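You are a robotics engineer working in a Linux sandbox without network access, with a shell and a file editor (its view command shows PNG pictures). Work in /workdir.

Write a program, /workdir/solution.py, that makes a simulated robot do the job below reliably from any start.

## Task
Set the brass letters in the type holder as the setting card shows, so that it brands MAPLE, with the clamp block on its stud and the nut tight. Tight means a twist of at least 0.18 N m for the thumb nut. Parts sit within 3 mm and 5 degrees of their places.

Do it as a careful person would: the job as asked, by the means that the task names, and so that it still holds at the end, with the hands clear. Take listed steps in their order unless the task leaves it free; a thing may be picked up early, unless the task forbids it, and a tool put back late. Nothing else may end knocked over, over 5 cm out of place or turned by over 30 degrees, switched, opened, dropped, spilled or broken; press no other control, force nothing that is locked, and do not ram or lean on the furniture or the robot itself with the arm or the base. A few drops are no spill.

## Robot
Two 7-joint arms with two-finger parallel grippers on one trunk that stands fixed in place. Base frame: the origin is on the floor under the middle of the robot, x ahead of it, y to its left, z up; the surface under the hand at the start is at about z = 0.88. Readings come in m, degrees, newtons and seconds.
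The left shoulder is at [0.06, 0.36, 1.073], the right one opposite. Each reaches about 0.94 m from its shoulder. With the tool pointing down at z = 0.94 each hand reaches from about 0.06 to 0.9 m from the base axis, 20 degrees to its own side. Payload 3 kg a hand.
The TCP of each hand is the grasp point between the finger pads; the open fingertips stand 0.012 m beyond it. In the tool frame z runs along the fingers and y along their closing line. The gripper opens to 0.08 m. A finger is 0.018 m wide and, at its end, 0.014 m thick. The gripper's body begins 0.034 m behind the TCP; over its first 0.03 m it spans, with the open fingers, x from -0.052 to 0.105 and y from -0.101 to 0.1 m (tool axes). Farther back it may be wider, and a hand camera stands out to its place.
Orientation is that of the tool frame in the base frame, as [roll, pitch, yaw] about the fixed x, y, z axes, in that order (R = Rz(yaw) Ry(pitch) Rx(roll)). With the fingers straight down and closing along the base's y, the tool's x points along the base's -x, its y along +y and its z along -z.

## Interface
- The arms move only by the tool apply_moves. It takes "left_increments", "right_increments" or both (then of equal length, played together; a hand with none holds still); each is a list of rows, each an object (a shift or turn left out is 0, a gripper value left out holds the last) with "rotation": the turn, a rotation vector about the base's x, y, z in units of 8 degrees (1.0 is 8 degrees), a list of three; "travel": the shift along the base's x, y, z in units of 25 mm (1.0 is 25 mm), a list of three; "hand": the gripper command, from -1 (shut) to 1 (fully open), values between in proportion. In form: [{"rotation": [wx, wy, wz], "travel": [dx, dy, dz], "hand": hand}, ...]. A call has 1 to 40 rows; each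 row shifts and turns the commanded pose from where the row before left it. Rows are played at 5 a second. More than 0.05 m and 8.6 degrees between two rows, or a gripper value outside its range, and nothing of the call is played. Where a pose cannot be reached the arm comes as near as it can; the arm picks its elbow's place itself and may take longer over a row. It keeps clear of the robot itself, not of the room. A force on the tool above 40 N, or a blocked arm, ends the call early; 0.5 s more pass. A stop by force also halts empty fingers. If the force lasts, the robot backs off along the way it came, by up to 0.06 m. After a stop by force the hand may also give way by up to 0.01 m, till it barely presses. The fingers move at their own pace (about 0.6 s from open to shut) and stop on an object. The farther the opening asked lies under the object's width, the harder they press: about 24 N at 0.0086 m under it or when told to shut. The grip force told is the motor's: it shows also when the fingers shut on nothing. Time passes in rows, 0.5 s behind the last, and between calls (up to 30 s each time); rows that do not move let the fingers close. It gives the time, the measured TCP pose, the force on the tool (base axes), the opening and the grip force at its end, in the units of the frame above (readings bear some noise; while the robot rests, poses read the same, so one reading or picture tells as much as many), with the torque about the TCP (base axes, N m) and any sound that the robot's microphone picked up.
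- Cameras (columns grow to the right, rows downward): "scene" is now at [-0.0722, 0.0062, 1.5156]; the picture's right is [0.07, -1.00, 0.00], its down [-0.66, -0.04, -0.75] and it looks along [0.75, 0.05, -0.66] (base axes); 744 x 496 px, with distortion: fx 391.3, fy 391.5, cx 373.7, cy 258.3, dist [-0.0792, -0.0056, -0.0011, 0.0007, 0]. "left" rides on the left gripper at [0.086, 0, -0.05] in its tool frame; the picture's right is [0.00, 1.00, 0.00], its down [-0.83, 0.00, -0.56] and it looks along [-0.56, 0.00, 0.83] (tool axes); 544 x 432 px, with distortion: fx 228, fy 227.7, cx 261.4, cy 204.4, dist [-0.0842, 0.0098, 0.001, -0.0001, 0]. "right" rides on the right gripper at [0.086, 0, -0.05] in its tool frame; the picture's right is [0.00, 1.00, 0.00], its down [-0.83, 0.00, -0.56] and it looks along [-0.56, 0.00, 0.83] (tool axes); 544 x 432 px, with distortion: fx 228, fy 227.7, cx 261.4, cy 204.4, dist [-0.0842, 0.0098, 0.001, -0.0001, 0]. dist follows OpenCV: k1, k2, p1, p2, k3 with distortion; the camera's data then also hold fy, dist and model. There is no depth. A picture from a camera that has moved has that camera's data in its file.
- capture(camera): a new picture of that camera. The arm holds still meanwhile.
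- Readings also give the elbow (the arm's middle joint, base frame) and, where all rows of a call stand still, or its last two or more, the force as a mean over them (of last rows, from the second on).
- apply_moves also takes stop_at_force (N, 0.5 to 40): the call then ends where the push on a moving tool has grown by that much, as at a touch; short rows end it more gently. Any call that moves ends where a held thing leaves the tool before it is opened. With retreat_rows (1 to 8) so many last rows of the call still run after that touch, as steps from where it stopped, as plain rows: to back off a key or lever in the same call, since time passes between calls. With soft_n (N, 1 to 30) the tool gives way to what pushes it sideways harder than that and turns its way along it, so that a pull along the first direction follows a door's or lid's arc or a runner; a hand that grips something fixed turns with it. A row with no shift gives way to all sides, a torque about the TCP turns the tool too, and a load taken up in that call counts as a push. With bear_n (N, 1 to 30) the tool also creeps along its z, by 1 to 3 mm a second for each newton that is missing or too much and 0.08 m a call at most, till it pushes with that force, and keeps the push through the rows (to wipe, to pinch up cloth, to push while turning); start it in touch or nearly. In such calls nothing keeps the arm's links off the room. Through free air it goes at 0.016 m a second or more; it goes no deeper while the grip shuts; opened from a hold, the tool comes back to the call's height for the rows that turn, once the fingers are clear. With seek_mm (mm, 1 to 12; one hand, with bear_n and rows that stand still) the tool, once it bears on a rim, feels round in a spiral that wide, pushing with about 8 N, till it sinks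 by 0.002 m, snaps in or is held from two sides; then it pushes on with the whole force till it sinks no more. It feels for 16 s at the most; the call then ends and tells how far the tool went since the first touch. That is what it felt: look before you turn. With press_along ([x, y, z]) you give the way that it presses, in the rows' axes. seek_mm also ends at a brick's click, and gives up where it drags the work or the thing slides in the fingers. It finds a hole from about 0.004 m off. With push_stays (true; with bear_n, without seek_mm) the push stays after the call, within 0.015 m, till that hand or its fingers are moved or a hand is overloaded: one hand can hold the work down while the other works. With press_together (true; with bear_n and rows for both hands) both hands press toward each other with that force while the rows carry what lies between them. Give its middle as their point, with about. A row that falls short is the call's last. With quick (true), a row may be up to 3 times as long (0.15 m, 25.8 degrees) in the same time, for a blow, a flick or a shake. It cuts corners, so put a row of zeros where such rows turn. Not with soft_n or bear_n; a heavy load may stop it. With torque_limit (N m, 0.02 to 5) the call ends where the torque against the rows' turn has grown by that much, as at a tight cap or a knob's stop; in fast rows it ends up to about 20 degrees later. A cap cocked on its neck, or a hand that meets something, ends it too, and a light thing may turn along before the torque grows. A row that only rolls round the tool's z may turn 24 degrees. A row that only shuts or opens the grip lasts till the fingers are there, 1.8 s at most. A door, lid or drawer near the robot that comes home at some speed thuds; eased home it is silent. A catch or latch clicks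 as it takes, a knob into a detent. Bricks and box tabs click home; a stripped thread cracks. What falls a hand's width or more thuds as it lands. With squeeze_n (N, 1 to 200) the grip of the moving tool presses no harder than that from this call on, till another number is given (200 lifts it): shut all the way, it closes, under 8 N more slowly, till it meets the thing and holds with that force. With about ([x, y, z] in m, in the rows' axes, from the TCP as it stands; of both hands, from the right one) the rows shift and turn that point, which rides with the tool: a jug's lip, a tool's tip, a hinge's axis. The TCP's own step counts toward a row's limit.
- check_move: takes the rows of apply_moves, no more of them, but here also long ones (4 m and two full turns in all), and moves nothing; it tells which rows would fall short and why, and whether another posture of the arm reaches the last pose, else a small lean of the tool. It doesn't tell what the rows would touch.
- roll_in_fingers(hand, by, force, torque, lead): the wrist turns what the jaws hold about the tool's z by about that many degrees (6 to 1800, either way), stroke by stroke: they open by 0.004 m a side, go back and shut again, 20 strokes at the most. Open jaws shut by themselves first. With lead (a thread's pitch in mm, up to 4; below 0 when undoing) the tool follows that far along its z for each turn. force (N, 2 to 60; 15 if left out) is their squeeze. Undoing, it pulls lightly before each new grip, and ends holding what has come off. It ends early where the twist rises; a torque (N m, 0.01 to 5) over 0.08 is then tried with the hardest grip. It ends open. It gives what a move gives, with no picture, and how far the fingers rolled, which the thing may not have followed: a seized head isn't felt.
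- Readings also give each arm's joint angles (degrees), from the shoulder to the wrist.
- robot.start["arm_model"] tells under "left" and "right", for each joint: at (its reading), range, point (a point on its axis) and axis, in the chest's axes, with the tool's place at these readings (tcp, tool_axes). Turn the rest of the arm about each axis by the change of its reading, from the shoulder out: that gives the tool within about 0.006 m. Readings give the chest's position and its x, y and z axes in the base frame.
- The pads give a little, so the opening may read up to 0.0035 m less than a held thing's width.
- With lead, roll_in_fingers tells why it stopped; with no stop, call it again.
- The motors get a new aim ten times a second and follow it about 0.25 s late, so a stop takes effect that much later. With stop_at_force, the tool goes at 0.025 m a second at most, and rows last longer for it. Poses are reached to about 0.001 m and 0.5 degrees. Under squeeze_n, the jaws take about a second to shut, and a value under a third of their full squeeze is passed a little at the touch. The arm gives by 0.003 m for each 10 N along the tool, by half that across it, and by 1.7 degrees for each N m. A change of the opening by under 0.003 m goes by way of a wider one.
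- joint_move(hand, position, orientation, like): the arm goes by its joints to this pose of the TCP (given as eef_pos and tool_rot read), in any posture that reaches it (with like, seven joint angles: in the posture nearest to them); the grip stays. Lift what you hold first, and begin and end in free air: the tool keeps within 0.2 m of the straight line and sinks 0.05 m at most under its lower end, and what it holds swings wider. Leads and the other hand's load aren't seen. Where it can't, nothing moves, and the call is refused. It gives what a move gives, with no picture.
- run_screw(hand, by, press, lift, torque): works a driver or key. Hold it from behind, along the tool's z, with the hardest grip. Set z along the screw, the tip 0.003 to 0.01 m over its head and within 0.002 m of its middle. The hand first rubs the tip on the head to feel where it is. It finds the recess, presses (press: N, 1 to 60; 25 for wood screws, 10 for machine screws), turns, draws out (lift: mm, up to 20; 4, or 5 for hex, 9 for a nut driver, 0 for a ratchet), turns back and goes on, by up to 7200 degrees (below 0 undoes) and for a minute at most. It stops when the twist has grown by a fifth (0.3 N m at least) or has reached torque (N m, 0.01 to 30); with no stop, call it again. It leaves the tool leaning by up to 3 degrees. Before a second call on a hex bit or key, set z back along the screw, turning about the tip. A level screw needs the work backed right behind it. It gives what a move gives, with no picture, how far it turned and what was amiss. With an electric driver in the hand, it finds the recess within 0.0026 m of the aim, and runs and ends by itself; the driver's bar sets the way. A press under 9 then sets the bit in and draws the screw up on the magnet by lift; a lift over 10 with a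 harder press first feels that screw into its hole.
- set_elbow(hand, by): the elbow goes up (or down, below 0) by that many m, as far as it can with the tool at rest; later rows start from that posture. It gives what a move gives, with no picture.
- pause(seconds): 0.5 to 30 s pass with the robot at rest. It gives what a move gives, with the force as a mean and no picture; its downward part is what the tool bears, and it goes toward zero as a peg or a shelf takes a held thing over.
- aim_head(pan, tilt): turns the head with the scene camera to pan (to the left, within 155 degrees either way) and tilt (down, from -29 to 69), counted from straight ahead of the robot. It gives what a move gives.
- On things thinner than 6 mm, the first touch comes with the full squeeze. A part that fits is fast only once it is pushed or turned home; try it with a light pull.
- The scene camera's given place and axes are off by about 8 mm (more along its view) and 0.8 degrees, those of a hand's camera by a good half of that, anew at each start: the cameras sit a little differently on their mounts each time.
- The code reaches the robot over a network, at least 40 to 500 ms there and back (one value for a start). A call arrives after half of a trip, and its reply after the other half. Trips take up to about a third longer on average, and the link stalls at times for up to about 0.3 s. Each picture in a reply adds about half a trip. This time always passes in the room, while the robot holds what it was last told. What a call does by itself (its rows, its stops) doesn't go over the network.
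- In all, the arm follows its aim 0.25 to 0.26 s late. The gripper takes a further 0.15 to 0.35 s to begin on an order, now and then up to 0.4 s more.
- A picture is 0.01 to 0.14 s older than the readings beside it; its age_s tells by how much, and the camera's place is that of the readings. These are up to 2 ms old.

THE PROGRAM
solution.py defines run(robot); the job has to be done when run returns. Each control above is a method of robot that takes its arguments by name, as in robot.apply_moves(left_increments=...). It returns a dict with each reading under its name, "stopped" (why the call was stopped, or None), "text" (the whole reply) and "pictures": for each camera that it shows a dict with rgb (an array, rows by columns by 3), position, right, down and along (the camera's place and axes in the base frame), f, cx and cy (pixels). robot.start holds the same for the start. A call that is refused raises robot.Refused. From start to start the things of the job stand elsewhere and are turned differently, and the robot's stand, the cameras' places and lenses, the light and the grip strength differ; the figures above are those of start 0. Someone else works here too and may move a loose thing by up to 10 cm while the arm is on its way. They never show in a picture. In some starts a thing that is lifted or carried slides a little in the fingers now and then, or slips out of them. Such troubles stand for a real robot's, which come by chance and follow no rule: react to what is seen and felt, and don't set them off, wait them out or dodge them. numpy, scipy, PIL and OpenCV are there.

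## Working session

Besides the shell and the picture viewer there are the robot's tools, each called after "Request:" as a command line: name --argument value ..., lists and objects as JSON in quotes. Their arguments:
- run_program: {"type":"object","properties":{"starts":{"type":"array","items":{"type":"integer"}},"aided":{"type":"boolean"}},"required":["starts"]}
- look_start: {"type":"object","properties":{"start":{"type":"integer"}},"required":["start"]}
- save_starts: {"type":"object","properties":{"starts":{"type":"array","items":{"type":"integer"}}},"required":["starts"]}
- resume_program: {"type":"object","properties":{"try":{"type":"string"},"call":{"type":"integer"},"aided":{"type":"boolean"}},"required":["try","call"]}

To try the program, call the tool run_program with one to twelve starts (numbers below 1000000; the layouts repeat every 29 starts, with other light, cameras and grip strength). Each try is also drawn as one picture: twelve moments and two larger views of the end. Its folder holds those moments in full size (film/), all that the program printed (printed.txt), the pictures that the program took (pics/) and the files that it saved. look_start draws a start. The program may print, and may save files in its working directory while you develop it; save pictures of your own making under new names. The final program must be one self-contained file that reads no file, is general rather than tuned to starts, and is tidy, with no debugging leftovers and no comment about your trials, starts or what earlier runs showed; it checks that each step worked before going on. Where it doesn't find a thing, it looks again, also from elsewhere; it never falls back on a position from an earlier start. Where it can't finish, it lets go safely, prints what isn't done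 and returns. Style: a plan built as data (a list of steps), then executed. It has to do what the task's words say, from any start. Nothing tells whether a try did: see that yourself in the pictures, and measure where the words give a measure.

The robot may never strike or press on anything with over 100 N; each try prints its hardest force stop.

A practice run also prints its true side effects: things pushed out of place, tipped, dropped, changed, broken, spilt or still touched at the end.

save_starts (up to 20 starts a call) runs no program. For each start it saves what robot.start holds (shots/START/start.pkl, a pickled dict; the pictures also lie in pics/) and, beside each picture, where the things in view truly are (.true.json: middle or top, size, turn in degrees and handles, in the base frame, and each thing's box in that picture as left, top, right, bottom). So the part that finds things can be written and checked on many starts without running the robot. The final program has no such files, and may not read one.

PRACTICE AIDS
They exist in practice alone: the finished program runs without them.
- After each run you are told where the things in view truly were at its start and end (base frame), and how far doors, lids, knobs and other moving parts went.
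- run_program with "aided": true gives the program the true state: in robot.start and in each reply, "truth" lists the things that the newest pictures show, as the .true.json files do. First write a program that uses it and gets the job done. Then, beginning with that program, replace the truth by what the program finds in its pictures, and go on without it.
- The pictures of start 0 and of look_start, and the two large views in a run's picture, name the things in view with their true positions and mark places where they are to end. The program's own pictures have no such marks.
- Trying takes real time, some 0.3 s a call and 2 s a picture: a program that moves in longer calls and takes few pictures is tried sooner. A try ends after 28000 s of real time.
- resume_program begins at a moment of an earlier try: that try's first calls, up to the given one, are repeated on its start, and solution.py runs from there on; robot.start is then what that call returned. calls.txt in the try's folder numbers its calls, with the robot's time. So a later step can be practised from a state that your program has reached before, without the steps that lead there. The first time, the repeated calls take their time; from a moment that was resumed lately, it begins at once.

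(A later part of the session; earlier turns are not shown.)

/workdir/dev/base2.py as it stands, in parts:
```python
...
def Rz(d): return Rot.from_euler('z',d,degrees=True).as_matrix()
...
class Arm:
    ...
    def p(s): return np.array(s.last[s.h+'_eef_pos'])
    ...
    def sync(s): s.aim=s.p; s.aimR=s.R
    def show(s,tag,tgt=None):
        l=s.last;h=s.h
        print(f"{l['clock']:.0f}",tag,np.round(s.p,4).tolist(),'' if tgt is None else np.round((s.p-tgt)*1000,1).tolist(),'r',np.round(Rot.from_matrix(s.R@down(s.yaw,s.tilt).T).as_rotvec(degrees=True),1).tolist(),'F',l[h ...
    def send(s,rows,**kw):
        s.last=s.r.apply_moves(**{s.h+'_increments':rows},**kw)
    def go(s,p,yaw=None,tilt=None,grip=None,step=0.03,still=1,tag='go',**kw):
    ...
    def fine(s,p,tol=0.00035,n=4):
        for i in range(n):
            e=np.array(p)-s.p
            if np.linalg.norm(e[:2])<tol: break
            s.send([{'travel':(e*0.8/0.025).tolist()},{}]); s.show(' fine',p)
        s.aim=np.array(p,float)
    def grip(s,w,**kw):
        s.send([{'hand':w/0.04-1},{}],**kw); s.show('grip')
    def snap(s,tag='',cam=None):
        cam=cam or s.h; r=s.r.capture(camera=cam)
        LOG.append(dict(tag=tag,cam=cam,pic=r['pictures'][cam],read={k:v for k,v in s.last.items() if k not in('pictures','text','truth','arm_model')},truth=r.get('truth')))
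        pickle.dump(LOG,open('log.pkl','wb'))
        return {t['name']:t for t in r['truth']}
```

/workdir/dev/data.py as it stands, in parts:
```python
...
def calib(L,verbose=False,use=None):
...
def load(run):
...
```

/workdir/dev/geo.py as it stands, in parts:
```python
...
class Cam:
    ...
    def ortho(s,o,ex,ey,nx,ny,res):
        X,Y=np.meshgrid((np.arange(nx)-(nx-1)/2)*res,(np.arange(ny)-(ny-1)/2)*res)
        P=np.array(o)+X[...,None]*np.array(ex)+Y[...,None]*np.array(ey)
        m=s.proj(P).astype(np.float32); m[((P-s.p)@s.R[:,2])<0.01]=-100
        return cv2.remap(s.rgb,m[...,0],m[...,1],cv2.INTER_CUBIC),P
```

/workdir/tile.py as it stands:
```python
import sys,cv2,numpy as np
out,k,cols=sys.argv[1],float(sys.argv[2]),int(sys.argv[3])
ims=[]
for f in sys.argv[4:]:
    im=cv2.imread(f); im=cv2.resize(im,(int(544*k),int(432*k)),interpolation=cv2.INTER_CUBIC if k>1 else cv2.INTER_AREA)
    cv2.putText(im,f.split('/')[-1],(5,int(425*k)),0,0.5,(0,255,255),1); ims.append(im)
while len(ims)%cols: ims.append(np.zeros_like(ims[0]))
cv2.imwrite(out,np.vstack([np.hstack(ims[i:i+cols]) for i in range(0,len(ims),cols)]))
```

```bash
cd /workdir; R=$(ls -d runs/*|tail -1); echo $R; grep -v -E "^[0-9]+ (go|grip|lift)" $R/printed.txt | cut -c1-330; tail -3 $R/calls.txt
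```

```text
runs/007_start7
12 down [0.4616, -0.1395, 0.9045] [1.3, 0.0, -1.5] r [-0.1, 0.2, -0.2] F [-0.3, 0.8, 0.8] M [-0.02, 0.0, -0.01] w 0.0337 0.0 
20  fine [0.5049, 0.0787, 0.9431] [-0.1, 0.2, 0.1] r [0.1, -0.1, -0.0] F [0.3, -0.2, 0.1] M [-0.03, 0.02, 0.03] w 0.0218 22.9 
  TRUE ([0.505, 0.082, 0.932], -90.0, 0, [0.918, 0.945])
22 insert [0.5047, 0.0793, 0.9297] [-0.3, 0.8, 0.7] r [0.1, -0.1, -0.0] F [0.7, 0.1, -1.0] M [-0.02, 0.01, 0.02] w 0.0218 22.8 
24 slide [0.5047, 0.0811, 0.9293] [-0.3, -6.4, 0.3] r [-0.2, 0.0, -0.1] F [-0.8, 0.1, -0.9] M [-0.03, 0.0, -0.01] w 0.0218 22.9 stopped in row 4 (right hand): the force on the tool changed by as much as 
  u -61.1 -62.5
  TRUE ([0.505, 0.084, 0.915], -89.0, 0, [0.902, 0.929])
33 down [0.6692, 0.1243, 0.9048] [0.9, 0.3, -1.2] r [0.1, 0.1, 0.0] F [-0.1, -0.1, -0.2] M [0.02, 0.01, -0.02] w 0.0337 0.0 
40  fine [0.5052, 0.0629, 0.9425] [-0.6, -0.1, -0.5] r [0.3, 0.1, -0.1] F [0.0, 0.7, -0.1] M [-0.03, 0.02, 0.0] w 0.0214 22.6 
42  fine [0.5066, 0.0622, 0.9433] [0.8, -0.8, 0.3] r [0.3, 0.1, -0.1] F [0.5, 0.1, -0.7] M [-0.06, 0.02, 0.0] w 0.0214 23.0 
43  fine [0.5065, 0.0632, 0.9431] [0.7, 0.2, 0.1] r [0.3, 0.1, -0.1] F [-0.5, 0.7, -0.6] M [0.03, -0.01, 0.01] w 0.0214 22.7 
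44  fine [0.5057, 0.0635, 0.9428] [-0.1, 0.5, -0.2] r [0.3, 0.1, -0.1] F [-0.5, -0.3, -0.4] M [0.01, -0.01, 0.01] w 0.0214 23.6 
  TRUE ([0.506, 0.065, 0.931], -90.0, 1, [0.918, 0.945])
46 insert [0.506, 0.0639, 0.9387] [0.2, 0.9, 9.7] r [0.3, 0.1, -0.1] F [-1.9, 0.3, -0.7] M [0.02, 0.02, -0.03] w 0.0214 22.8 stopped in row 4 (right hand): the force on the tool changed by as much as 
49 seek [0.5053, 0.0643, 0.9271] [-0.5, 1.3, -0.9] r [-0.0, -0.5, -0.1] F [0.0, 0.0, 1.3] M [0.0, 0.03, 0.01] w 0.0214 23.2 stopped in row 3 (right hand): it sank and bears again, or is held from two
   >> ['the right tool went since the first touch: [-0.0004, 0.0002, -0.0112]', 'stopped in row 3 (right hand): it sank and bears again, or is held from two sides; the commanded pose is now the measured one']
  TRUE ([0.505, 0.066, 0.915], -90.0, 0, [0.902, 0.929])
52 slide [0.5052, 0.0679, 0.9289] [-0.1, -5.4, -0.1] r [-0.2, 0.2, -0.1] F [-0.4, 0.6, -0.7] M [-0.01, 0.05, 0.0] w 0.0214 23.1 stopped in row 5 (right hand): the force on the tool changed by as much as 
  u -47.9 -46.99999999999999
  TRUE ([0.505, 0.069, 0.915], -90.0, 0, [0.902, 0.929])
61 down [0.5022, 0.1568, 0.9056] [0.1, -0.5, -0.4] r [0.1, 0.2, -0.1] F [-0.9, -0.9, 0.1] M [-0.02, 0.0, 0.03] w 0.0337 0.0 
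69  fine [0.5064, 0.0471, 0.9428] [0.0, 0.1, -0.2] r [0.2, -0.3, -0.0] F [0.0, 0.3, -0.3] M [0.01, -0.03, 0.0] w 0.0215 23.2 
  TRUE ([0.507, 0.049, 0.931], -90.0, 0, [0.917, 0.944])
70 insert [0.5064, 0.047, 0.9396] [0.0, 0.0, 10.6] r [0.2, -0.3, -0.0] F [-0.8, 0.3, 0.2] M [0.03, -0.01, 0.0] w 0.0215 23.4 stopped in row 3 (right hand): the force on the tool changed by as much as 
75 seek [0.5047, 0.0455, 0.9275] [-1.7, -1.5, -0.5] r [0.4, 0.0, 0.1] F [-0.2, -0.3, 0.7] M [-0.03, 0.01, 0.0] w 0.0215 23.1 stopped in row 3 (right hand): it sank and bears again, or is held from two
   >> ['the right tool went since the first touch: [-0.0021, -0.0017, -0.0119]', 'stopped in row 3 (right hand): it sank and bears again, or is held from two sides; the commanded pose is now the measured one']
  TRUE ([0.505, 0.048, 0.916], -90.0, 0, [0.902, 0.929])
78 slide [0.5054, 0.0519, 0.9286] [0.7, -2.6, -0.4] r [-0.1, 0.0, 0.0] F [0.6, -0.1, -0.6] M [-0.01, -0.01, 0.0] w 0.0215 23.0 stopped in row 6 (right hand): the force on the tool changed by as much as 
  u -31.9 -30.999999999999993
  TRUE ([0.505, 0.054, 0.915], -90.0, 0, [0.902, 0.929])
88 down [0.5724, 0.0114, 0.9072] [-0.6, -0.7, 1.2] r [-0.2, -0.2, -0.3] F [1.1, 0.7, 0.2] M [0.03, 0.0, -0.01] w 0.0337 0.0 
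97  fine [0.5036, 0.0303, 0.9425] [0.6, 1.8, -0.5] r [0.1, -0.2, 0.3] F [-0.1, -0.5, -1.0] M [-0.02, 0.0, 0.01] w 0.0216 23.3 
98  fine [0.5026, 0.0285, 0.9435] [-0.4, 0.0, 0.5] r [0.1, -0.2, 0.3] F [0.5, -0.7, -0.7] M [-0.03, -0.01, -0.01] w 0.0216 22.8 
100  fine [0.5027, 0.0285, 0.9435] [-0.3, 0.0, 0.5] r [0.1, -0.2, 0.3] F [0.2, 0.8, -1.5] M [0.02, 0.0, -0.01] w 0.0216 23.1 
  TRUE ([0.503, 0.03, 0.93], -90.0, 1, [0.916, 0.944])
101 insert [0.5027, 0.0282, 0.9413] [-0.3, -0.3, 12.3] r [0.1, -0.2, -0.2] F [0.0, -0.3, -0.4] M [0.0, 0.01, 0.0] w 0.0216 23.1 stopped in row 3 (right hand): the force on the tool changed by as much as 
106 seek [0.5051, 0.0272, 0.9292] [2.1, -1.3, 1.2] r [0.0, 0.2, -0.1] F [-0.1, -0.1, 0.6] M [0.01, -0.01, -0.02] w 0.0216 22.7 stopped in row 3 (right hand): it sank and bears again, or is held from two
   >> ['the right tool went since the first touch: [0.0023, -0.0008, -0.0121]', 'stopped in row 3 (right hand): it sank and bears again, or is held from two sides; the commanded pose is now the measured one']
  TRUE ([0.505, 0.029, 0.916], -90.0, 0, [0.902, 0.929])
110 slide [0.5052, 0.034, 0.9294] [0.1, -2.2, 0.4] r [-0.2, 0.3, -0.2] F [-1.4, -5.1, 1.2] M [-0.06, -0.03, 0.03] w 0.0216 23.1 
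  u -14.000000000000002 -12.499999999999993
  TRUE ([0.505, 0.035, 0.915], -90.0, 0, [0.902, 0.929])
120 down [0.6697, -0.0633, 0.9059] [0.1, 0.9, -0.1] r [0.0, -0.0, -0.2] F [-1.0, 0.0, 0.1] M [0.03, -0.02, 0.02] w 0.0333 0.1 
127  fine [0.5078, 0.0075, 0.9428] [-0.2, 0.5, -0.2] r [0.0, 0.1, -0.1] F [-0.2, 0.0, -0.7] M [-0.02, 0.03, 0.02] w 0.0215 23.1 
128  fine [0.5091, 0.0074, 0.9434] [1.1, 0.4, 0.4] r [0.0, 0.1, -0.1] F [0.5, 0.9, -1.0] M [0.03, -0.02, 0.01] w 0.0215 23.2 
130  fine [0.508, 0.0063, 0.9431] [0.0, -0.7, 0.1] r [0.0, 0.1, -0.1] F [-0.1, 0.1, -1.7] M [0.02, -0.04, 0.0] w 0.0215 23.2 
131  fine [0.508, 0.0064, 0.943] [0.0, -0.6, -0.0] r [0.0, 0.1, -0.1] F [0.7, -0.6, -1.5] M [-0.01, 0.0, 0.0] w 0.0215 22.4 
  TRUE ([0.508, 0.008, 0.93], -90.0, 0, [0.917, 0.944])
133 insert [0.5081, 0.0071, 0.9402] [0.1, 0.1, 11.2] r [0.0, 0.1, -0.1] F [-0.5, -0.1, 0.8] M [-0.04, -0.01, -0.02] w 0.0215 22.9 stopped in row 3 (right hand): the force on the tool changed by as much as 
139 seek [0.5048, 0.0059, 0.9281] [-3.2, -1.1, 0.1] r [0.0, -0.1, 0.0] F [-0.2, 0.7, -0.7] M [0.0, 0.02, -0.04] w 0.0215 23.4 stopped in row 3 (right hand): it sank and bears again, or is held from two
   >> ['the right tool went since the first touch: [-0.0032, -0.0012, -0.012]', 'stopped in row 3 (right hand): it sank and bears again, or is held from two sides; the commanded pose is now the measured one']
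  TRUE ([0.505, 0.007, 0.916], -90.0, 0, [0.902, 0.929])
142 slide [0.5053, 0.0126, 0.9285] [0.5, -2.3, -0.5] r [-0.1, -0.1, -0.1] F [0.4, -4.6, -1.0] M [-0.11, 0.03, 0.01] w 0.0215 22.5 
  u 7.4 9.000000000000007
  TRUE ([0.505, 0.014, 0.915], -90.0, 0, [0.902, 0.929])
99 159.1 s capture
100 161.9 s apply_moves
101 162.1 s capture
```

```bash
cd /workdir; cat > dev/m3.py <<'E'
import sys; sys.path.insert(0,'dev')
from data import *
L=pickle.load(open('runs/007_start7/log.pkl','rb'))
cams=calib(L,True)
def grid(im,res,step,ox=0,oy=0,sy=1):
    im=im.copy(); h,w=im.shape[:2]; ov=im.copy()
    for k in range(-40,41):
        x=int(round((w-1)/2+(k*step-ox)/res)); y=int(round((h-1)/2+(k*step-oy)/res))
        if 0<=x<w: cv2.line(ov,(x,0),(x,h),(255,0,0),1); cv2.putText(im,str(int(k*step*1000)),(x-10,12),0,0.35,(255,255,0),1)
        if 0<=y<h: cv2.line(ov,(0,y),(w,y),(255,0,0),1); cv2.putText(im,str(int(sy*k*step*1000)),(0,y),0,0.35,(255,255,0),1)
    return cv2.addWeighted(im,0.8,ov,0.2,0)
out=[]
for i,z in [(-4,0.927),(-4,0.914),(-1,0.927),(-3,0.927)]:
    im,_=cams[i].ortho([0.505,0.0206,z],[0,-1,0],[-1,0,0],1400,340,0.000125); out.append(grid(im,0.000125,0.005))
cv2.imwrite('v/b.png',np.vstack(out)[...,::-1])
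E
python3 dev/m3.py
cat > dev/ex5.py <<'E'
def tr(s,n):
    t=s.get(n); print('  TRUE',None if t is None else (t['centre'],t['yaw'],t['tilt'],t['foot_top_z']))
def extra(a): print('   >>',[l for l in a.last['text'].split('\n') if not l.startswith(('left','right','chest','head','clock'))])
def run(robot):
    robot.start=robot.pause(seconds=0.5)
    H=np.array([0.505,0.0206,0.88]); hy=-90
    def W(u,v,z): return H+Rz(hy)@np.array([u,v,z])
    a=Arm(robot,'right')
    t={'centre':[0.552,-0.169,0.886],'yaw':-125,'name':'clamp block'}; c=np.array(t['centre'])
    yaw=(t['yaw']+180+100)%360-100
    g=np.array([c[0],c[1],0.892+0.012-0.006])
    a.go([*g[:2],0.97],yaw,grip=0.034); a.go(g+[0,0,0.02]); a.fine(g+[0,0,0.02],0.0006); a.go(g,step=0.004,stop_at_force=6,tag='down')
    a.grip(0,squeeze_n=40); a.go([*g[:2],0.96],tag='lift'); tr(a.snap('held'),t['name'])
    q=W(0.0535-0.0095,0,0.022+0.018)
    a.go(q+[0,0,0.04],hy+180); a.go(q+[0,0,0.03]); a.fine(q+[0,0,0.03]); tr(a.snap('over'),t['name'])
    a.go(q+[0,0,0.007],step=0.002,stop_at_force=4,tag='insert'); tr(a.snap('in'),t['name'])
    if a.p[2]>q[2]+0.009:
        a.send([{}]*3,bear_n=6,seek_mm=4); a.sync(); a.show('seek',q); extra(a); tr(a.snap('sought'),t['name'])
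    a.grip(0.03); a.go([*a.p[:2],0.97]); tr(a.snap('set'),t['name'])
    c=np.array([0.505,-0.101,0.887]); g=np.array([c[0],c[1],0.88+0.012+0.003])
    a.go([*g[:2],0.97],0,grip=0.038);
    a.go([*g[:2],0.97],90,grip=0.038); a.go(g+[0,0,0.02]); a.fine(g+[0,0,0.02],0.0006); a.go(g,step=0.004,stop_at_force=6,tag='down')
    a.grip(0,squeeze_n=40); a.go([*g[:2],0.96],tag='lift'); tr(a.snap('held'),'thumb nut')
    q=W(0.0535,0,0.046+0.015)
    a.go(q+[0,0,0.02],90); a.go(q+[0,0,0.005]); a.fine(q+[0,0,0.005]); tr(a.snap('over'),'thumb nut')
    a.go(q-[0,0,0.008],step=0.002,stop_at_force=4,tag='insert'); tr(a.snap('in'),'thumb nut')
E
cat dev/base2.py dev/ex5.py > solution.py
```

```text
19 10071 [ 87.5   0.6 -50.4] [ 86.19   4.13 -52.51] [-0.15  0.31 -0.27] 0.28 [-26.7 -26.8  87.2] 228.0
```

View /workdir/v/b.png

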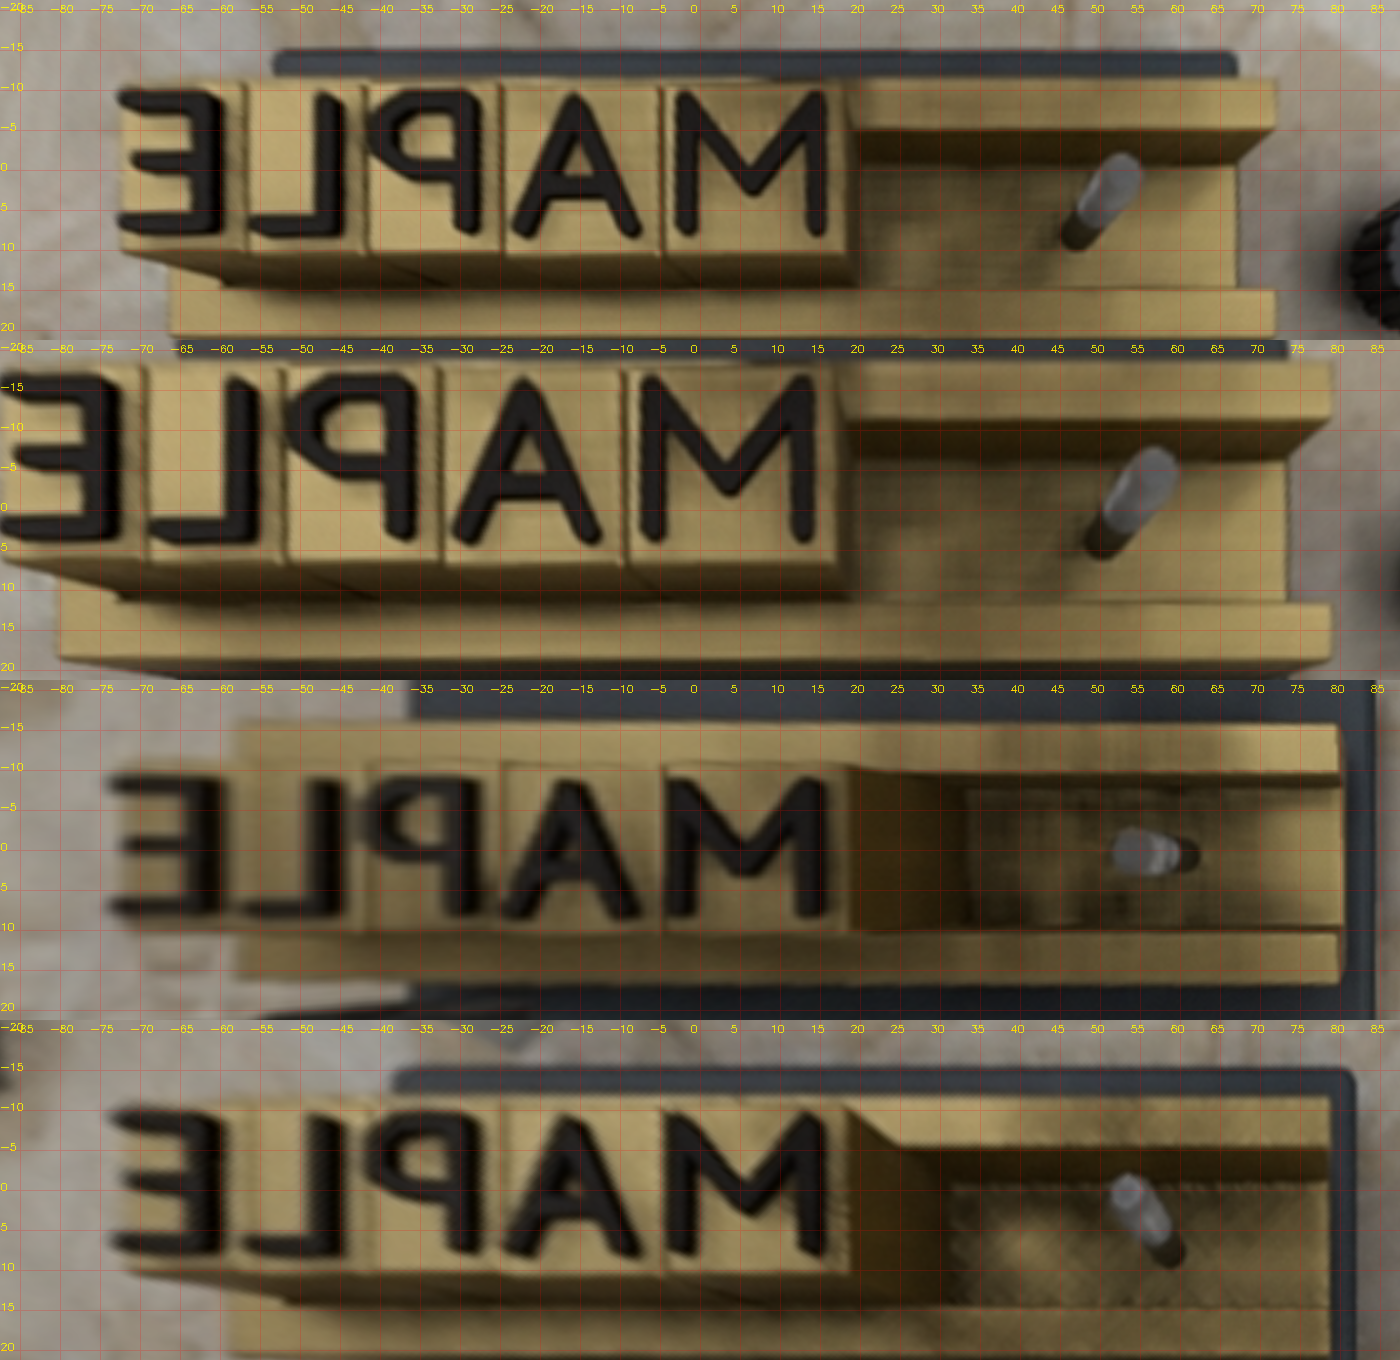

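Request:
resume_program --try "007_start7" --call 101 --aided true

```text
start 7: the program ran to its end; ended at 259 s after 42 calls; force stops 2, the hardest at 40 N; side effects: type nut is still touched; picture: runs/008_start7/film.png
truly, at the start (base frame, m): letter e type middle [0.459, -0.138, 0.893], turned -50.0 degrees; letter l type middle [0.67, 0.125, 0.893], turned -150.0 degrees; letter p type middle [0.501, 0.159, 0.893], turned -57.0 degrees; letter a type middle [0.571, 0.012, 0.893], turned 3.0 degrees; letter m type middle [0.668, -0.063, 0.893], turned -36.0 degrees; clamp block middle [0.552, -0.169, 0.886], turned -125.0 degrees; thumb nut middle [0.505, -0.101, 0.887], turned 81.0 degrees; vice jaw middle [0.44, -0.3, 0.95], slid to 0.0 (shut 0.0, open 0.08); setting card middle [0.572, 0.277, 0.922], turned -78.0 degrees; vice screw bar middle [0.365, -0.3, 0.926], turned to 0.0 degrees (shut 0.0, open 200.0); letter h type middle [0.62, 0.081, 0.901], turned -92.0 degrees; letter s type middle [0.62, -0.063, 0.901], turned -88.0 degrees; type holder middle [0.505, 0.02, 0.903], turned -90.0 degrees; bench scale tare button middle [0.734, -0.155, 0.899], slid to -0.0 (shut 0.0, open 0.002); type board middle [0.62, -0.015, 0.884], turned -90.0 degrees; bare ash butter board middle [0.765, 0.245, 0.886], turned 0.0 degrees
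truly, at the end (base frame, m): letter e type middle [0.507, 0.088, 0.915], turned -92.0 degrees; letter l type middle [0.67, 0.125, 0.893], turned -150.0 degrees; letter p type middle [0.507, 0.06, 0.92], turned -92.0 degrees; letter a type middle [0.507, 0.042, 0.92], turned -92.0 degrees; letter m type middle [0.67, -0.057, 0.894], turned -53.0 degrees; clamp block middle [0.552, -0.169, 0.886], turned -125.0 degrees; thumb nut middle [0.506, -0.034, 0.933], turned 81.0 degrees; type holder middle [0.505, 0.025, 0.903], turned -92.0 degrees; letter s type middle [0.62, -0.063, 0.901], turned -88.0 degrees; type board middle [0.62, -0.015, 0.884], turned -90.0 degrees; letter h type middle [0.62, 0.081, 0.901], turned -92.0 degrees; wax drawer middle [0.616, -0.127, 0.723], slid to 0.0 (shut 0.0, open 0.33); bench scale tare button middle [0.734, -0.155, 0.899], slid to -0.0 (shut 0.0, open 0.002); vice jaw middle [0.44, -0.3, 0.95], slid to 0.0 (shut 0.0, open 0.08); vice screw bar middle [0.365, -0.3, 0.926], turned to 0.0 degrees (shut 0.0, open 200.0); setting card middle [0.572, 0.277, 0.922], turned -78.0 degrees
truly, parts that move: vice jaw slides from 0 (shut) to 80 (open) mm: 0 at the start, 0 to 0 on the way, 0 at the end; vice screw bar turns from 0 (shut) to 200 (open) degrees: 0 at the start, 0 to 0 on the way, 0 at the end; bench scale tare button slides from 0 (shut) to 2 (open) mm: -0 at the start, -0 to -0 on the way, -0 at the end; wax drawer slides from 0 (shut) to 330 (open) mm: 0 at the start, 0 to 0 on the way, 0 at the end; abrasives drawer slides from 0 (shut) to 330 (open) mm: 0 at the start, 0 to 0 on the way, 0 at the end
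.0, -0.1] F [0.1, 0.2, -0.2] M [0.01, 0.0, -0.02] w 0.0299 0.1 
  TRUE ([0.552, -0.169, 0.886], -125.0, 0, [0.88, 0.892])
234 go [0.5051, -0.1007, 0.9704] [0.1, 0.3, 0.4] r [-0.1, -0.2, 0.1] F [-0.1, 0.0, 0.7] M [0.02, -0.03, 0.02] w 0.038 0.1 
237 go [0.5052, -0.1002, 0.9697] [0.2, 0.8, -0.3] r [0.1, 0.1, 0.0] F [0.1, 0.2, -0.3] M [-0.01, 0.02, 0.01] w 0.038 0.0 
239 go [0.5056, -0.1013, 0.9161] [0.6, -0.3, 1.1] r [0.1, 0.1, -0.1] F [-0.4, 0.0, -0.7] M [-0.02, -0.04, 0.03] w 0.038 0.0 
240  fine [0.5056, -0.1013, 0.9147] [0.6, -0.3, -0.3] r [0.1, 0.1, -0.1] F [1.0, 0.4, 0.2] M [-0.05, 0.02, 0.02] w 0.038 0.1 
241  fine [0.5045, -0.1002, 0.9148] [-0.5, 0.8, -0.2] r [0.1, 0.1, -0.1] F [-1.0, 0.3, -0.8] M [0.03, -0.01, -0.03] w 0.038 0.0 
242  fine [0.5044, -0.1013, 0.9146] [-0.6, -0.3, -0.4] r [0.1, 0.1, -0.1] F [0.6, 0.2, 0.5] M [0.02, -0.02, 0.01] w 0.038 0.0 
244  fine [0.5045, -0.1001, 0.9158] [-0.5, 0.9, 0.8] r [0.1, 0.1, -0.1] F [0.5, -0.8, -0.2] M [-0.03, 0.02, 0.01] w 0.038 0.0 
246 down [0.5043, -0.1, 0.8953] [-0.7, 1.0, 0.3] r [0.1, 0.1, -0.1] F [0.1, 0.1, -0.5] M [0.02, -0.02, 0.03] w 0.038 0.0 
247 grip [0.5043, -0.1001, 0.8953]  r [0.1, 0.1, -0.1] F [-0.5, 0.0, 0.0] M [0.0, -0.02, 0.02] w 0.025 22.9 
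249 lift [0.5044, -0.1015, 0.9598] [-0.6, -0.5, -0.2] r [0.2, -0.1, -0.1] F [1.0, -0.3, -0.8] M [-0.03, -0.05, -0.01] w 0.025 23.5 
  TRUE ([0.504, -0.102, 0.951], 81.0, 0, [0.944, 0.958])
251 go [0.5038, -0.0322, 0.9608] [-1.2, 0.7, -0.2] r [0.2, -0.1, -0.0] F [0.1, -0.6, -0.6] M [0.02, 0.0, 0.01] w 0.025 23.5 
252 go [0.5046, -0.0321, 0.9459] [-0.4, 0.8, -0.1] r [0.2, -0.1, -0.1] F [-0.6, 0.2, -1.1] M [0.03, 0.03, 0.0] w 0.025 23.1 
253  fine [0.5047, -0.0322, 0.9459] [-0.3, 0.7, -0.1] r [0.2, -0.1, -0.1] F [0.7, 0.1, -0.2] M [0.03, 0.01, 0.02] w 0.025 23.1 
254  fine [0.5048, -0.0332, 0.9472] [-0.2, -0.3, 1.2] r [0.2, -0.1, -0.1] F [0.2, 0.5, -0.7] M [-0.01, -0.02, 0.01] w 0.025 23.1 
256  fine [0.5047, -0.0332, 0.9454] [-0.3, -0.3, -0.6] r [0.2, -0.1, -0.1] F [-0.9, -0.9, -0.3] M [-0.02, 0.0, 0.03] w 0.025 22.9 
257  fine [0.5055, -0.0322, 0.9461] [0.5, 0.7, 0.1] r [0.2, -0.1, -0.1] F [0.7, 0.4, -1.3] M [0.0, 0.01, 0.01] w 0.025 23.0 
  TRUE ([0.506, -0.033, 0.938], 81.0, 0, [0.931, 0.945])
259 insert [0.5056, -0.0326, 0.9416] [0.6, 0.3, 8.6] r [0.2, -0.1, -0.1] F [0.1, 0.3, -0.2] M [-0.01, 0.02, 0.0] w 0.025 23.1 stopped in row 4 (right hand): the force on the tool changed by as much as 
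  TRUE ([0.506, -0.034, 0.933], 81.0, 0, [0.926, 0.94])
```

```bash
cd /workdir; R=$(ls -d runs/*|tail -1); echo $R; grep -v -E "^[0-9]+ (go| fine)" $R/printed.txt | cut -c1-330; tail -2 $R/calls.txt;  python3 tile.py v/a.png 1 3 $(ls $R/pics/*right.png | tail -9)
```

```text
runs/008_start7
210 down [0.5525, -0.1691, 0.9166] [0.5, -0.1, 18.6] r [-2.3, 0.5, -0.5] F [1.1, 1.1, 0.9] M [-0.02, -0.01, 0.01] w 0.0341 0.1 stopped in row 3 (right hand): the force on the tool changed by as much as 
212 grip [0.5524, -0.1686, 0.9172]  r [-1.9, 0.4, -0.4] F [0.0, -0.2, -0.2] M [-0.04, 0.03, -0.02] w 0.0001 18.3 
213 lift [0.5515, -0.1688, 0.9605] [-0.5, 0.2, 0.5] r [0.5, -0.1, 0.1] F [0.1, -0.2, 0.3] M [-0.01, 0.01, 0.02] w 0.0001 17.9 
  TRUE ([0.552, -0.169, 0.886], -125.0, 0, [0.88, 0.892])
  TRUE ([0.552, -0.169, 0.886], -125.0, 0, [0.88, 0.892])
221 insert [0.5052, -0.0225, 0.9384] [0.2, 0.9, 11.4] r [0.3, 0.3, 0.0] F [0.3, 0.1, -0.2] M [0.0, -0.04, 0.03] w 0.0001 18.8 stopped in row 9 (right hand): the force on the tool changed by as much as 
  TRUE ([0.552, -0.169, 0.886], -125.0, 0, [0.88, 0.892])
227 seek [0.5005, -0.0225, 0.938] [-4.5, 0.9, 18.0] r [0.0, 0.0, -0.6] F [-0.3, 0.3, -0.6] M [0.02, 0.03, -0.01] w 0.0139 0.1 stopped in row 3 (right hand): the force on the tool passed its limit at 40
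   >> ['the right tool went since the first touch: [-0.0048, 0.0, -0.0001]', 'stops so far: 2, the hardest at 40 N', 'stopped in row 3 (right hand): the force on the tool passed its limit at 40 N (the readings are from after the stop); the commanded pose is now the measured one']
  TRUE ([0.552, -0.169, 0.886], -125.0, 0, [0.88, 0.892])
229 grip [0.5008, -0.0226, 0.938]  r [0.1, -0.0, -0.6] F [-0.3, -0.6, 1.0] M [-0.05, 0.04, -0.01] w 0.0299 0.1 
  TRUE ([0.552, -0.169, 0.886], -125.0, 0, [0.88, 0.892])
246 down [0.5043, -0.1, 0.8953] [-0.7, 1.0, 0.3] r [0.1, 0.1, -0.1] F [0.1, 0.1, -0.5] M [0.02, -0.02, 0.03] w 0.038 0.0 
247 grip [0.5043, -0.1001, 0.8953]  r [0.1, 0.1, -0.1] F [-0.5, 0.0, 0.0] M [0.0, -0.02, 0.02] w 0.025 22.9 
249 lift [0.5044, -0.1015, 0.9598] [-0.6, -0.5, -0.2] r [0.2, -0.1, -0.1] F [1.0, -0.3, -0.8] M [-0.03, -0.05, -0.01] w 0.025 23.5 
  TRUE ([0.504, -0.102, 0.951], 81.0, 0, [0.944, 0.958])
  TRUE ([0.506, -0.033, 0.938], 81.0, 0, [0.931, 0.945])
259 insert [0.5056, -0.0326, 0.9416] [0.6, 0.3, 8.6] r [0.2, -0.1, -0.1] F [0.1, 0.3, -0.2] M [-0.01, 0.02, 0.0] w 0.025 23.1 stopped in row 4 (right hand): the force on the tool changed by as much as 
  TRUE ([0.506, -0.034, 0.933], 81.0, 0, [0.926, 0.94])
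142 258.6 s apply_moves
143 258.9 s capture
```

View /workdir/v/a.png

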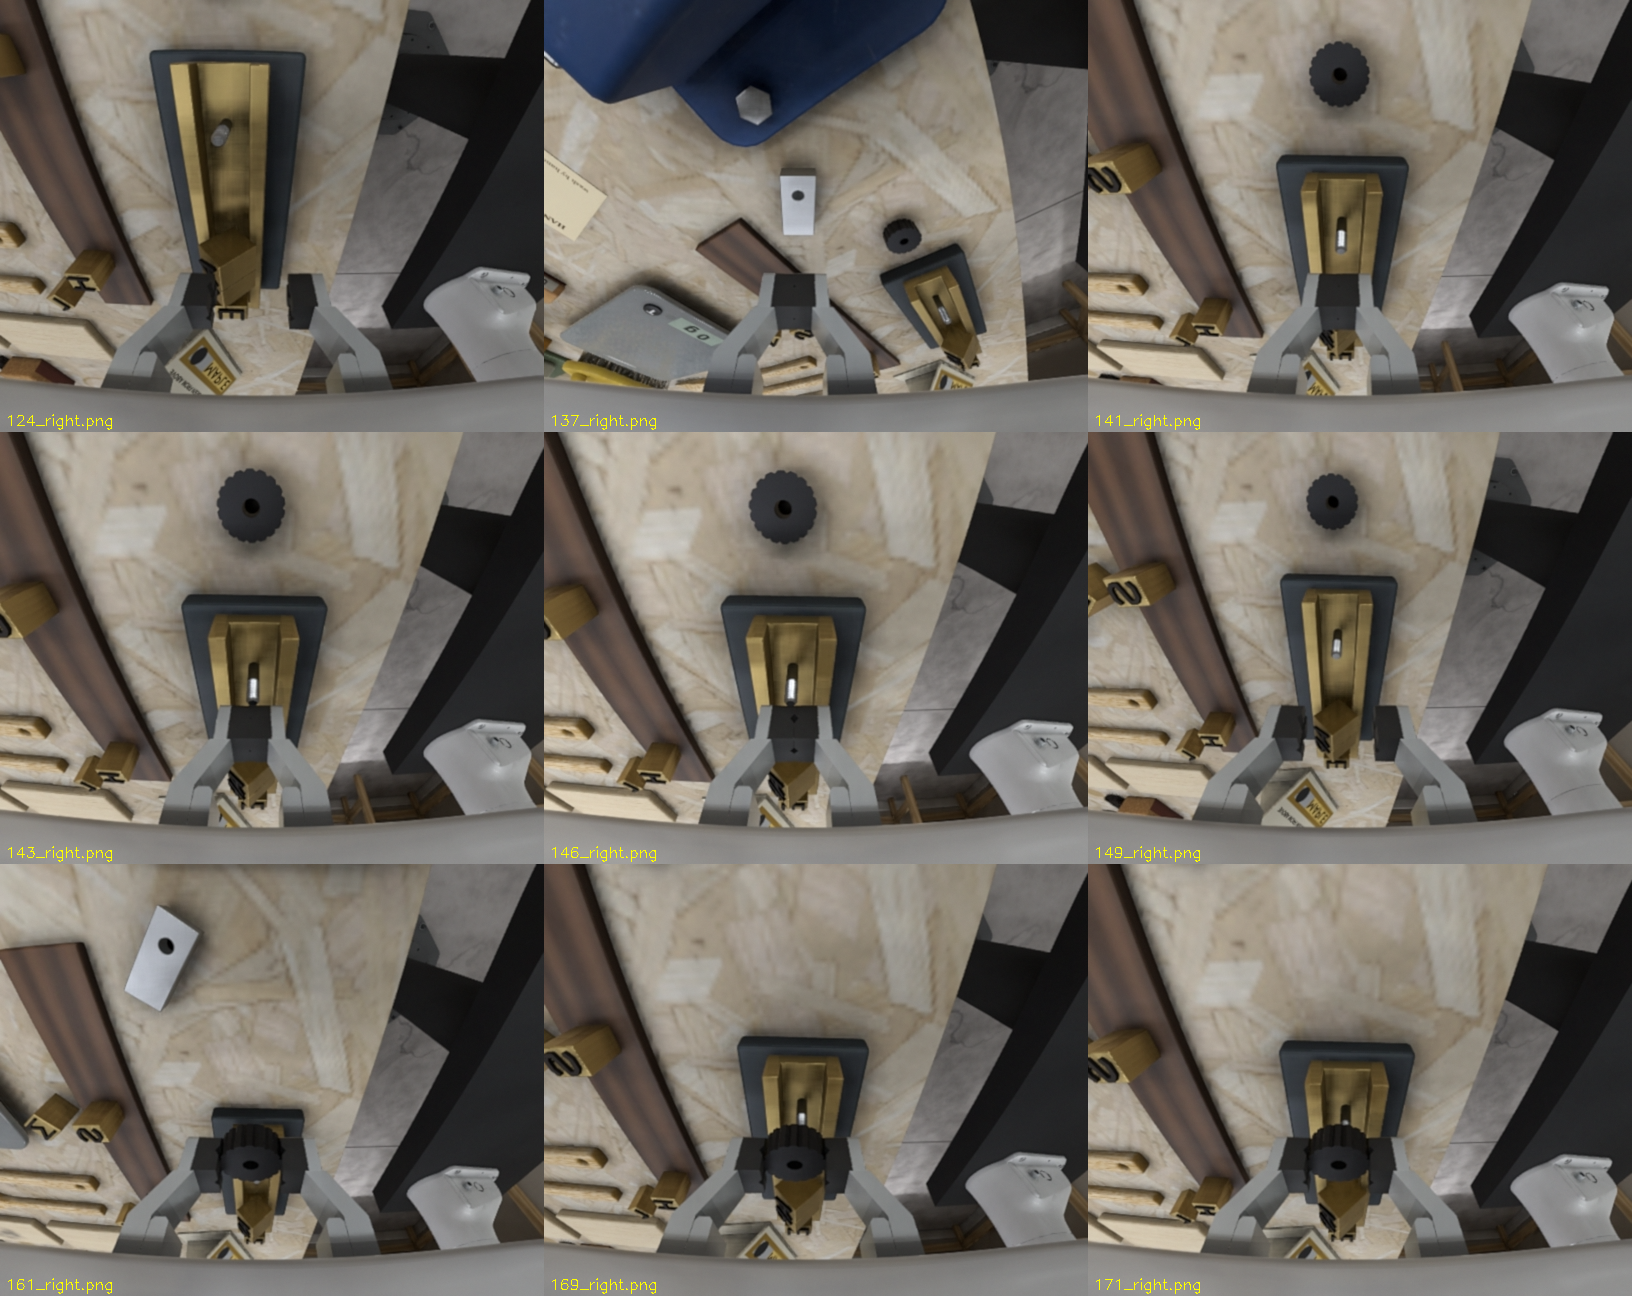

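```bash
cd /workdir; cat > dev/ex5.py <<'E'
def tr(s,n):
    t=s.get(n); print('  TRUE',None if t is None else (t['centre'],t['yaw'],t['tilt'],t['foot_top_z']),s['type holder']['centre'],s['type holder']['yaw'])
def extra(a): print('   >>',[l for l in a.last['text'].split('\n') if not l.startswith(('left','right_','right joints','chest','head','clock'))])
def run(robot):
    T={t['name']:t for t in robot.start['truth']}
    H=np.array(T['type holder']['centre']); H[2]=0.88; hy=T['type holder']['yaw']
    def W(u,v,z): return H+Rz(hy)@np.array([u,v,z])
    L=Arm(robot,'left'); a=Arm(robot,'right')
    L.go([0.3,0.62,1.17])
    t=T['clamp block']; c=np.array(t['centre'])
    yaw=(t['yaw']+180+100)%360-100
    g=np.array([c[0],c[1],0.892+0.012-0.006])
    a.go([*g[:2],0.97],yaw,grip=0.034); a.go(g+[0,0,0.02]); a.go(g,step=0.004,stop_at_force=6,tag='down')
    a.grip(0,squeeze_n=40); a.go([*g[:2],0.96],tag='lift'); tr(a.snap('held'),t['name'])
    q=W(0.0535-0.0095,0,0.022+0.018)
    a.go(q+[0,0,0.04],hy+180); a.go(q+[0,0,0.03]); a.fine(q+[0,0,0.03],0.0006); tr(a.snap('over'),t['name'])
    a.go(q+[0,0,0.007],step=0.002,stop_at_force=4,tag='insert'); tr(a.snap('in'),t['name'])
    if a.p[2]>q[2]+0.009:
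        a.send([{}]*3,bear_n=6,seek_mm=4); a.sync(); a.show('seek',q); extra(a); tr(a.snap('sought'),t['name'])
    a.grip(0.03); a.go([*a.p[:2],0.97]); tr(a.snap('set'),t['name'])
    c=np.array(T['thumb nut']['centre']); g=np.array([c[0],c[1],0.88+0.012+0.003])
    a.go([*g[:2],0.97],45,grip=0.038); a.go(g+[0,0,0.02]); a.go(g,step=0.004,stop_at_force=6,tag='down')
    a.grip(0,squeeze_n=40); a.go([*g[:2],0.96],tag='lift'); tr(a.snap('held'),'thumb nut')
    q=W(0.0535,0,0.046+0.015)
    a.go(q+[0,0,0.02],30); a.go(q+[0,0,0.005]); a.fine(q+[0,0,0.005],0.0006); tr(a.snap('over'),'thumb nut')
    a.go(q-[0,0,0.008],step=0.002,stop_at_force=4,tag='insert'); tr(a.snap('in'),'thumb nut')
    a.send([{}]*3,bear_n=5,seek_mm=3); a.sync(); a.show('seek',q); extra(a); tr(a.snap('sought'),'thumb nut')
    for i in range(8):
        a.last=robot.roll_in_fingers(hand='right',by=[360,720,1800][min(i,2)],force=15,torque=0.3,lead=0.8); a.sync(); a.show('roll',q); extra(a); tr(a.snap('rolled'),'thumb nut')
        if i>0 and 'twist' in a.last['text']: break
    a.go([*a.p[:2],0.98]); tr(a.snap('end'),'thumb nut')
E
cat dev/base2.py dev/ex5.py > solution.py
```

```text
(no output)
```

Request:
run_program --starts '[11]' --aided true

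```text
start 11: the program crashed; ended at 453 s after 47 calls; force stops 0; side effects: none; picture: runs/009_start11/film.png
truly, at the start (base frame, m): letter e type middle [0.674, -0.023, 0.893], turned -139.0 degrees; letter l type middle [0.772, -0.011, 0.887], turned 12.0 degrees; letter p type middle [0.631, -0.155, 0.893], turned -52.0 degrees; letter a type middle [0.573, -0.159, 0.893], turned 76.0 degrees; letter m type middle [0.766, 0.023, 0.893], turned -159.0 degrees; clamp block middle [0.6, -0.103, 0.886], turned -36.0 degrees; thumb nut middle [0.664, -0.1, 0.887], turned -166.0 degrees; vice jaw middle [0.54, -0.3, 0.95], slid to 0.0 (shut 0.0, open 0.08); vice screw bar middle [0.465, -0.3, 0.926], turned to 0.0 degrees (shut 0.0, open 200.0); setting card middle [0.626, 0.221, 0.922], turned -97.0 degrees; type holder middle [0.605, 0.02, 0.903], turned -90.0 degrees; pasteboard care card middle [0.805, -0.3, 0.88], turned -86.0 degrees; letter h type middle [0.72, 0.081, 0.901], turned -92.0 degrees; letter s type middle [0.72, -0.063, 0.901], turned -88.0 degrees; bench scale tare button middle [0.834, -0.155, 0.899], slid to -0.0 (shut 0.0, open 0.002); type board middle [0.72, -0.015, 0.884], turned -90.0 degrees
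truly, at the end (base frame, m): letter e type middle [0.674, -0.023, 0.893], turned -139.0 degrees; letter l type middle [0.772, -0.011, 0.887], turned 12.0 degrees; letter p type middle [0.631, -0.155, 0.893], turned -52.0 degrees; letter a type middle [0.573, -0.159, 0.893], turned 76.0 degrees; letter m type middle [0.766, 0.023, 0.893], turned -159.0 degrees; clamp block middle [0.604, -0.025, 0.908], turned -91.0 degrees; thumb nut middle [0.604, -0.035, 0.921], turned 155.0 degrees; type holder middle [0.605, 0.019, 0.903], turned -91.0 degrees; letter s type middle [0.72, -0.063, 0.901], turned -88.0 degrees; type board middle [0.72, -0.015, 0.884], turned -90.0 degrees; letter h type middle [0.72, 0.081, 0.901], turned -92.0 degrees; wax drawer middle [0.716, -0.127, 0.723], slid to 0.0 (shut 0.0, open 0.33); setting card middle [0.626, 0.221, 0.922], turned -97.0 degrees; bench scale tare button middle [0.834, -0.155, 0.899], slid to -0.0 (shut 0.0, open 0.002); vice jaw middle [0.54, -0.3, 0.95], slid to 0.0 (shut 0.0, open 0.08); vice screw bar middle [0.465, -0.3, 0.926], turned to 0.0 degrees (shut 0.0, open 200.0)
truly, parts that move: vice jaw slides from 0 (shut) to 80 (open) mm: 0 at the start, 0 to 0 on the way, 0 at the end; vice screw bar turns from 0 (shut) to 200 (open) degrees: 0 at the start, 0 to 0 on the way, 0 at the end; bench scale tare button slides from 0 (shut) to 2 (open) mm: -0 at the start, -0 to -0 on the way, -0 at the end; wax drawer slides from 0 (shut) to 330 (open) mm: 0 at the start, 0 to 0 on the way, 0 at the end
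fingers rolled: 720.0', 'strokes: 6']
  TRUE ([0.605, -0.034, 0.924], 180.0, 0, [0.917, 0.931]) [0.605, 0.02, 0.903] -90.0
206 roll [0.6045, -0.0336, 0.9323] [-0.5, -0.1, -8.7] r [-0.6, -1.6, -132.3] F [-0.3, -0.5, -0.3] M [-0.02, -0.03, 0.04] w 0.0397 0.0 
   >> ['fingers rolled: 1030.0', 'strokes: 7']
  TRUE ([0.605, -0.034, 0.921], -117.0, 0, [0.914, 0.928]) [0.605, 0.02, 0.903] -90.0
274 roll [0.6052, -0.0351, 0.9321] [0.2, -1.6, -8.9] r [-1.3, -1.6, -132.9] F [0.7, -0.2, -0.4] M [0.0, -0.02, 0.0] w 0.0393 0.0 
   >> ['fingers rolled: 900.0', 'strokes: 6']
  TRUE ([0.604, -0.034, 0.921], 163.0, 0, [0.914, 0.928]) [0.605, 0.02, 0.903] -90.0
343 roll [0.6044, -0.0357, 0.9311] [-0.6, -2.2, -9.9] r [-2.0, -1.0, -133.1] F [-0.3, -0.3, 0.1] M [0.03, -0.01, 0.0] w 0.0404 0.0 
   >> ['fingers rolled: 900.0', 'strokes: 6']
  TRUE ([0.605, -0.034, 0.921], 162.0, 0, [0.914, 0.928]) [0.605, 0.02, 0.903] -90.0
411 roll [0.604, -0.0344, 0.9313] [-1.0, -0.9, -9.7] r [-2.1, -1.8, -132.8] F [-0.4, -0.2, 0.2] M [-0.02, 0.03, 0.01] w 0.0404 0.0 
   >> ['fingers rolled: 720.0', 'strokes: 7']
  TRUE ([0.604, -0.035, 0.921], 156.0, 0, [0.914, 0.928]) [0.605, 0.019, 0.903] -91.0
452 roll [0.604, -0.0349, 0.9315] [-1.0, -1.4, -9.5] r [-1.5, 0.6, -42.2] F [-0.1, 0.1, -0.1] M [0.01, 0.02, 0.02] w 0.0397 0.0 the twist at the wrist rose to the torque asked for
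   >> ['fingers rolled: 267.0', 'strokes: 4', 'stopped: the twist at the wrist rose to the torque asked for']
  TRUE ([0.604, -0.035, 0.921], 155.0, 0, [0.914, 0.928]) [0.605, 0.019, 0.903] -91.0
Traceback (most recent call last):
  File "solution.py", line 82, in run
    a.go([*a.p[:2],0.98]); tr(a.snap('end'),'thumb nut')
    ~~~~^^^^^^^^^^^^^^^^^
  File "solution.py", line 35, in go
    for i in range(0,len(rows),40): s.send(rows[i:i+40],**kw)
                                    ~~~~~~^^^^^^^^^^^^^^^^^^^
  File "solution.py", line 24, in send
    s.last=s.r.apply_moves(**{s.h+'_increments':rows},**kw)
           ~~~~~~~~~~~~~~~^^^^^^^^^^^^^^^^^^^^^^^^^^^^^^^^^
Refused: row 1 steps farther than a row can; nothing moved
```

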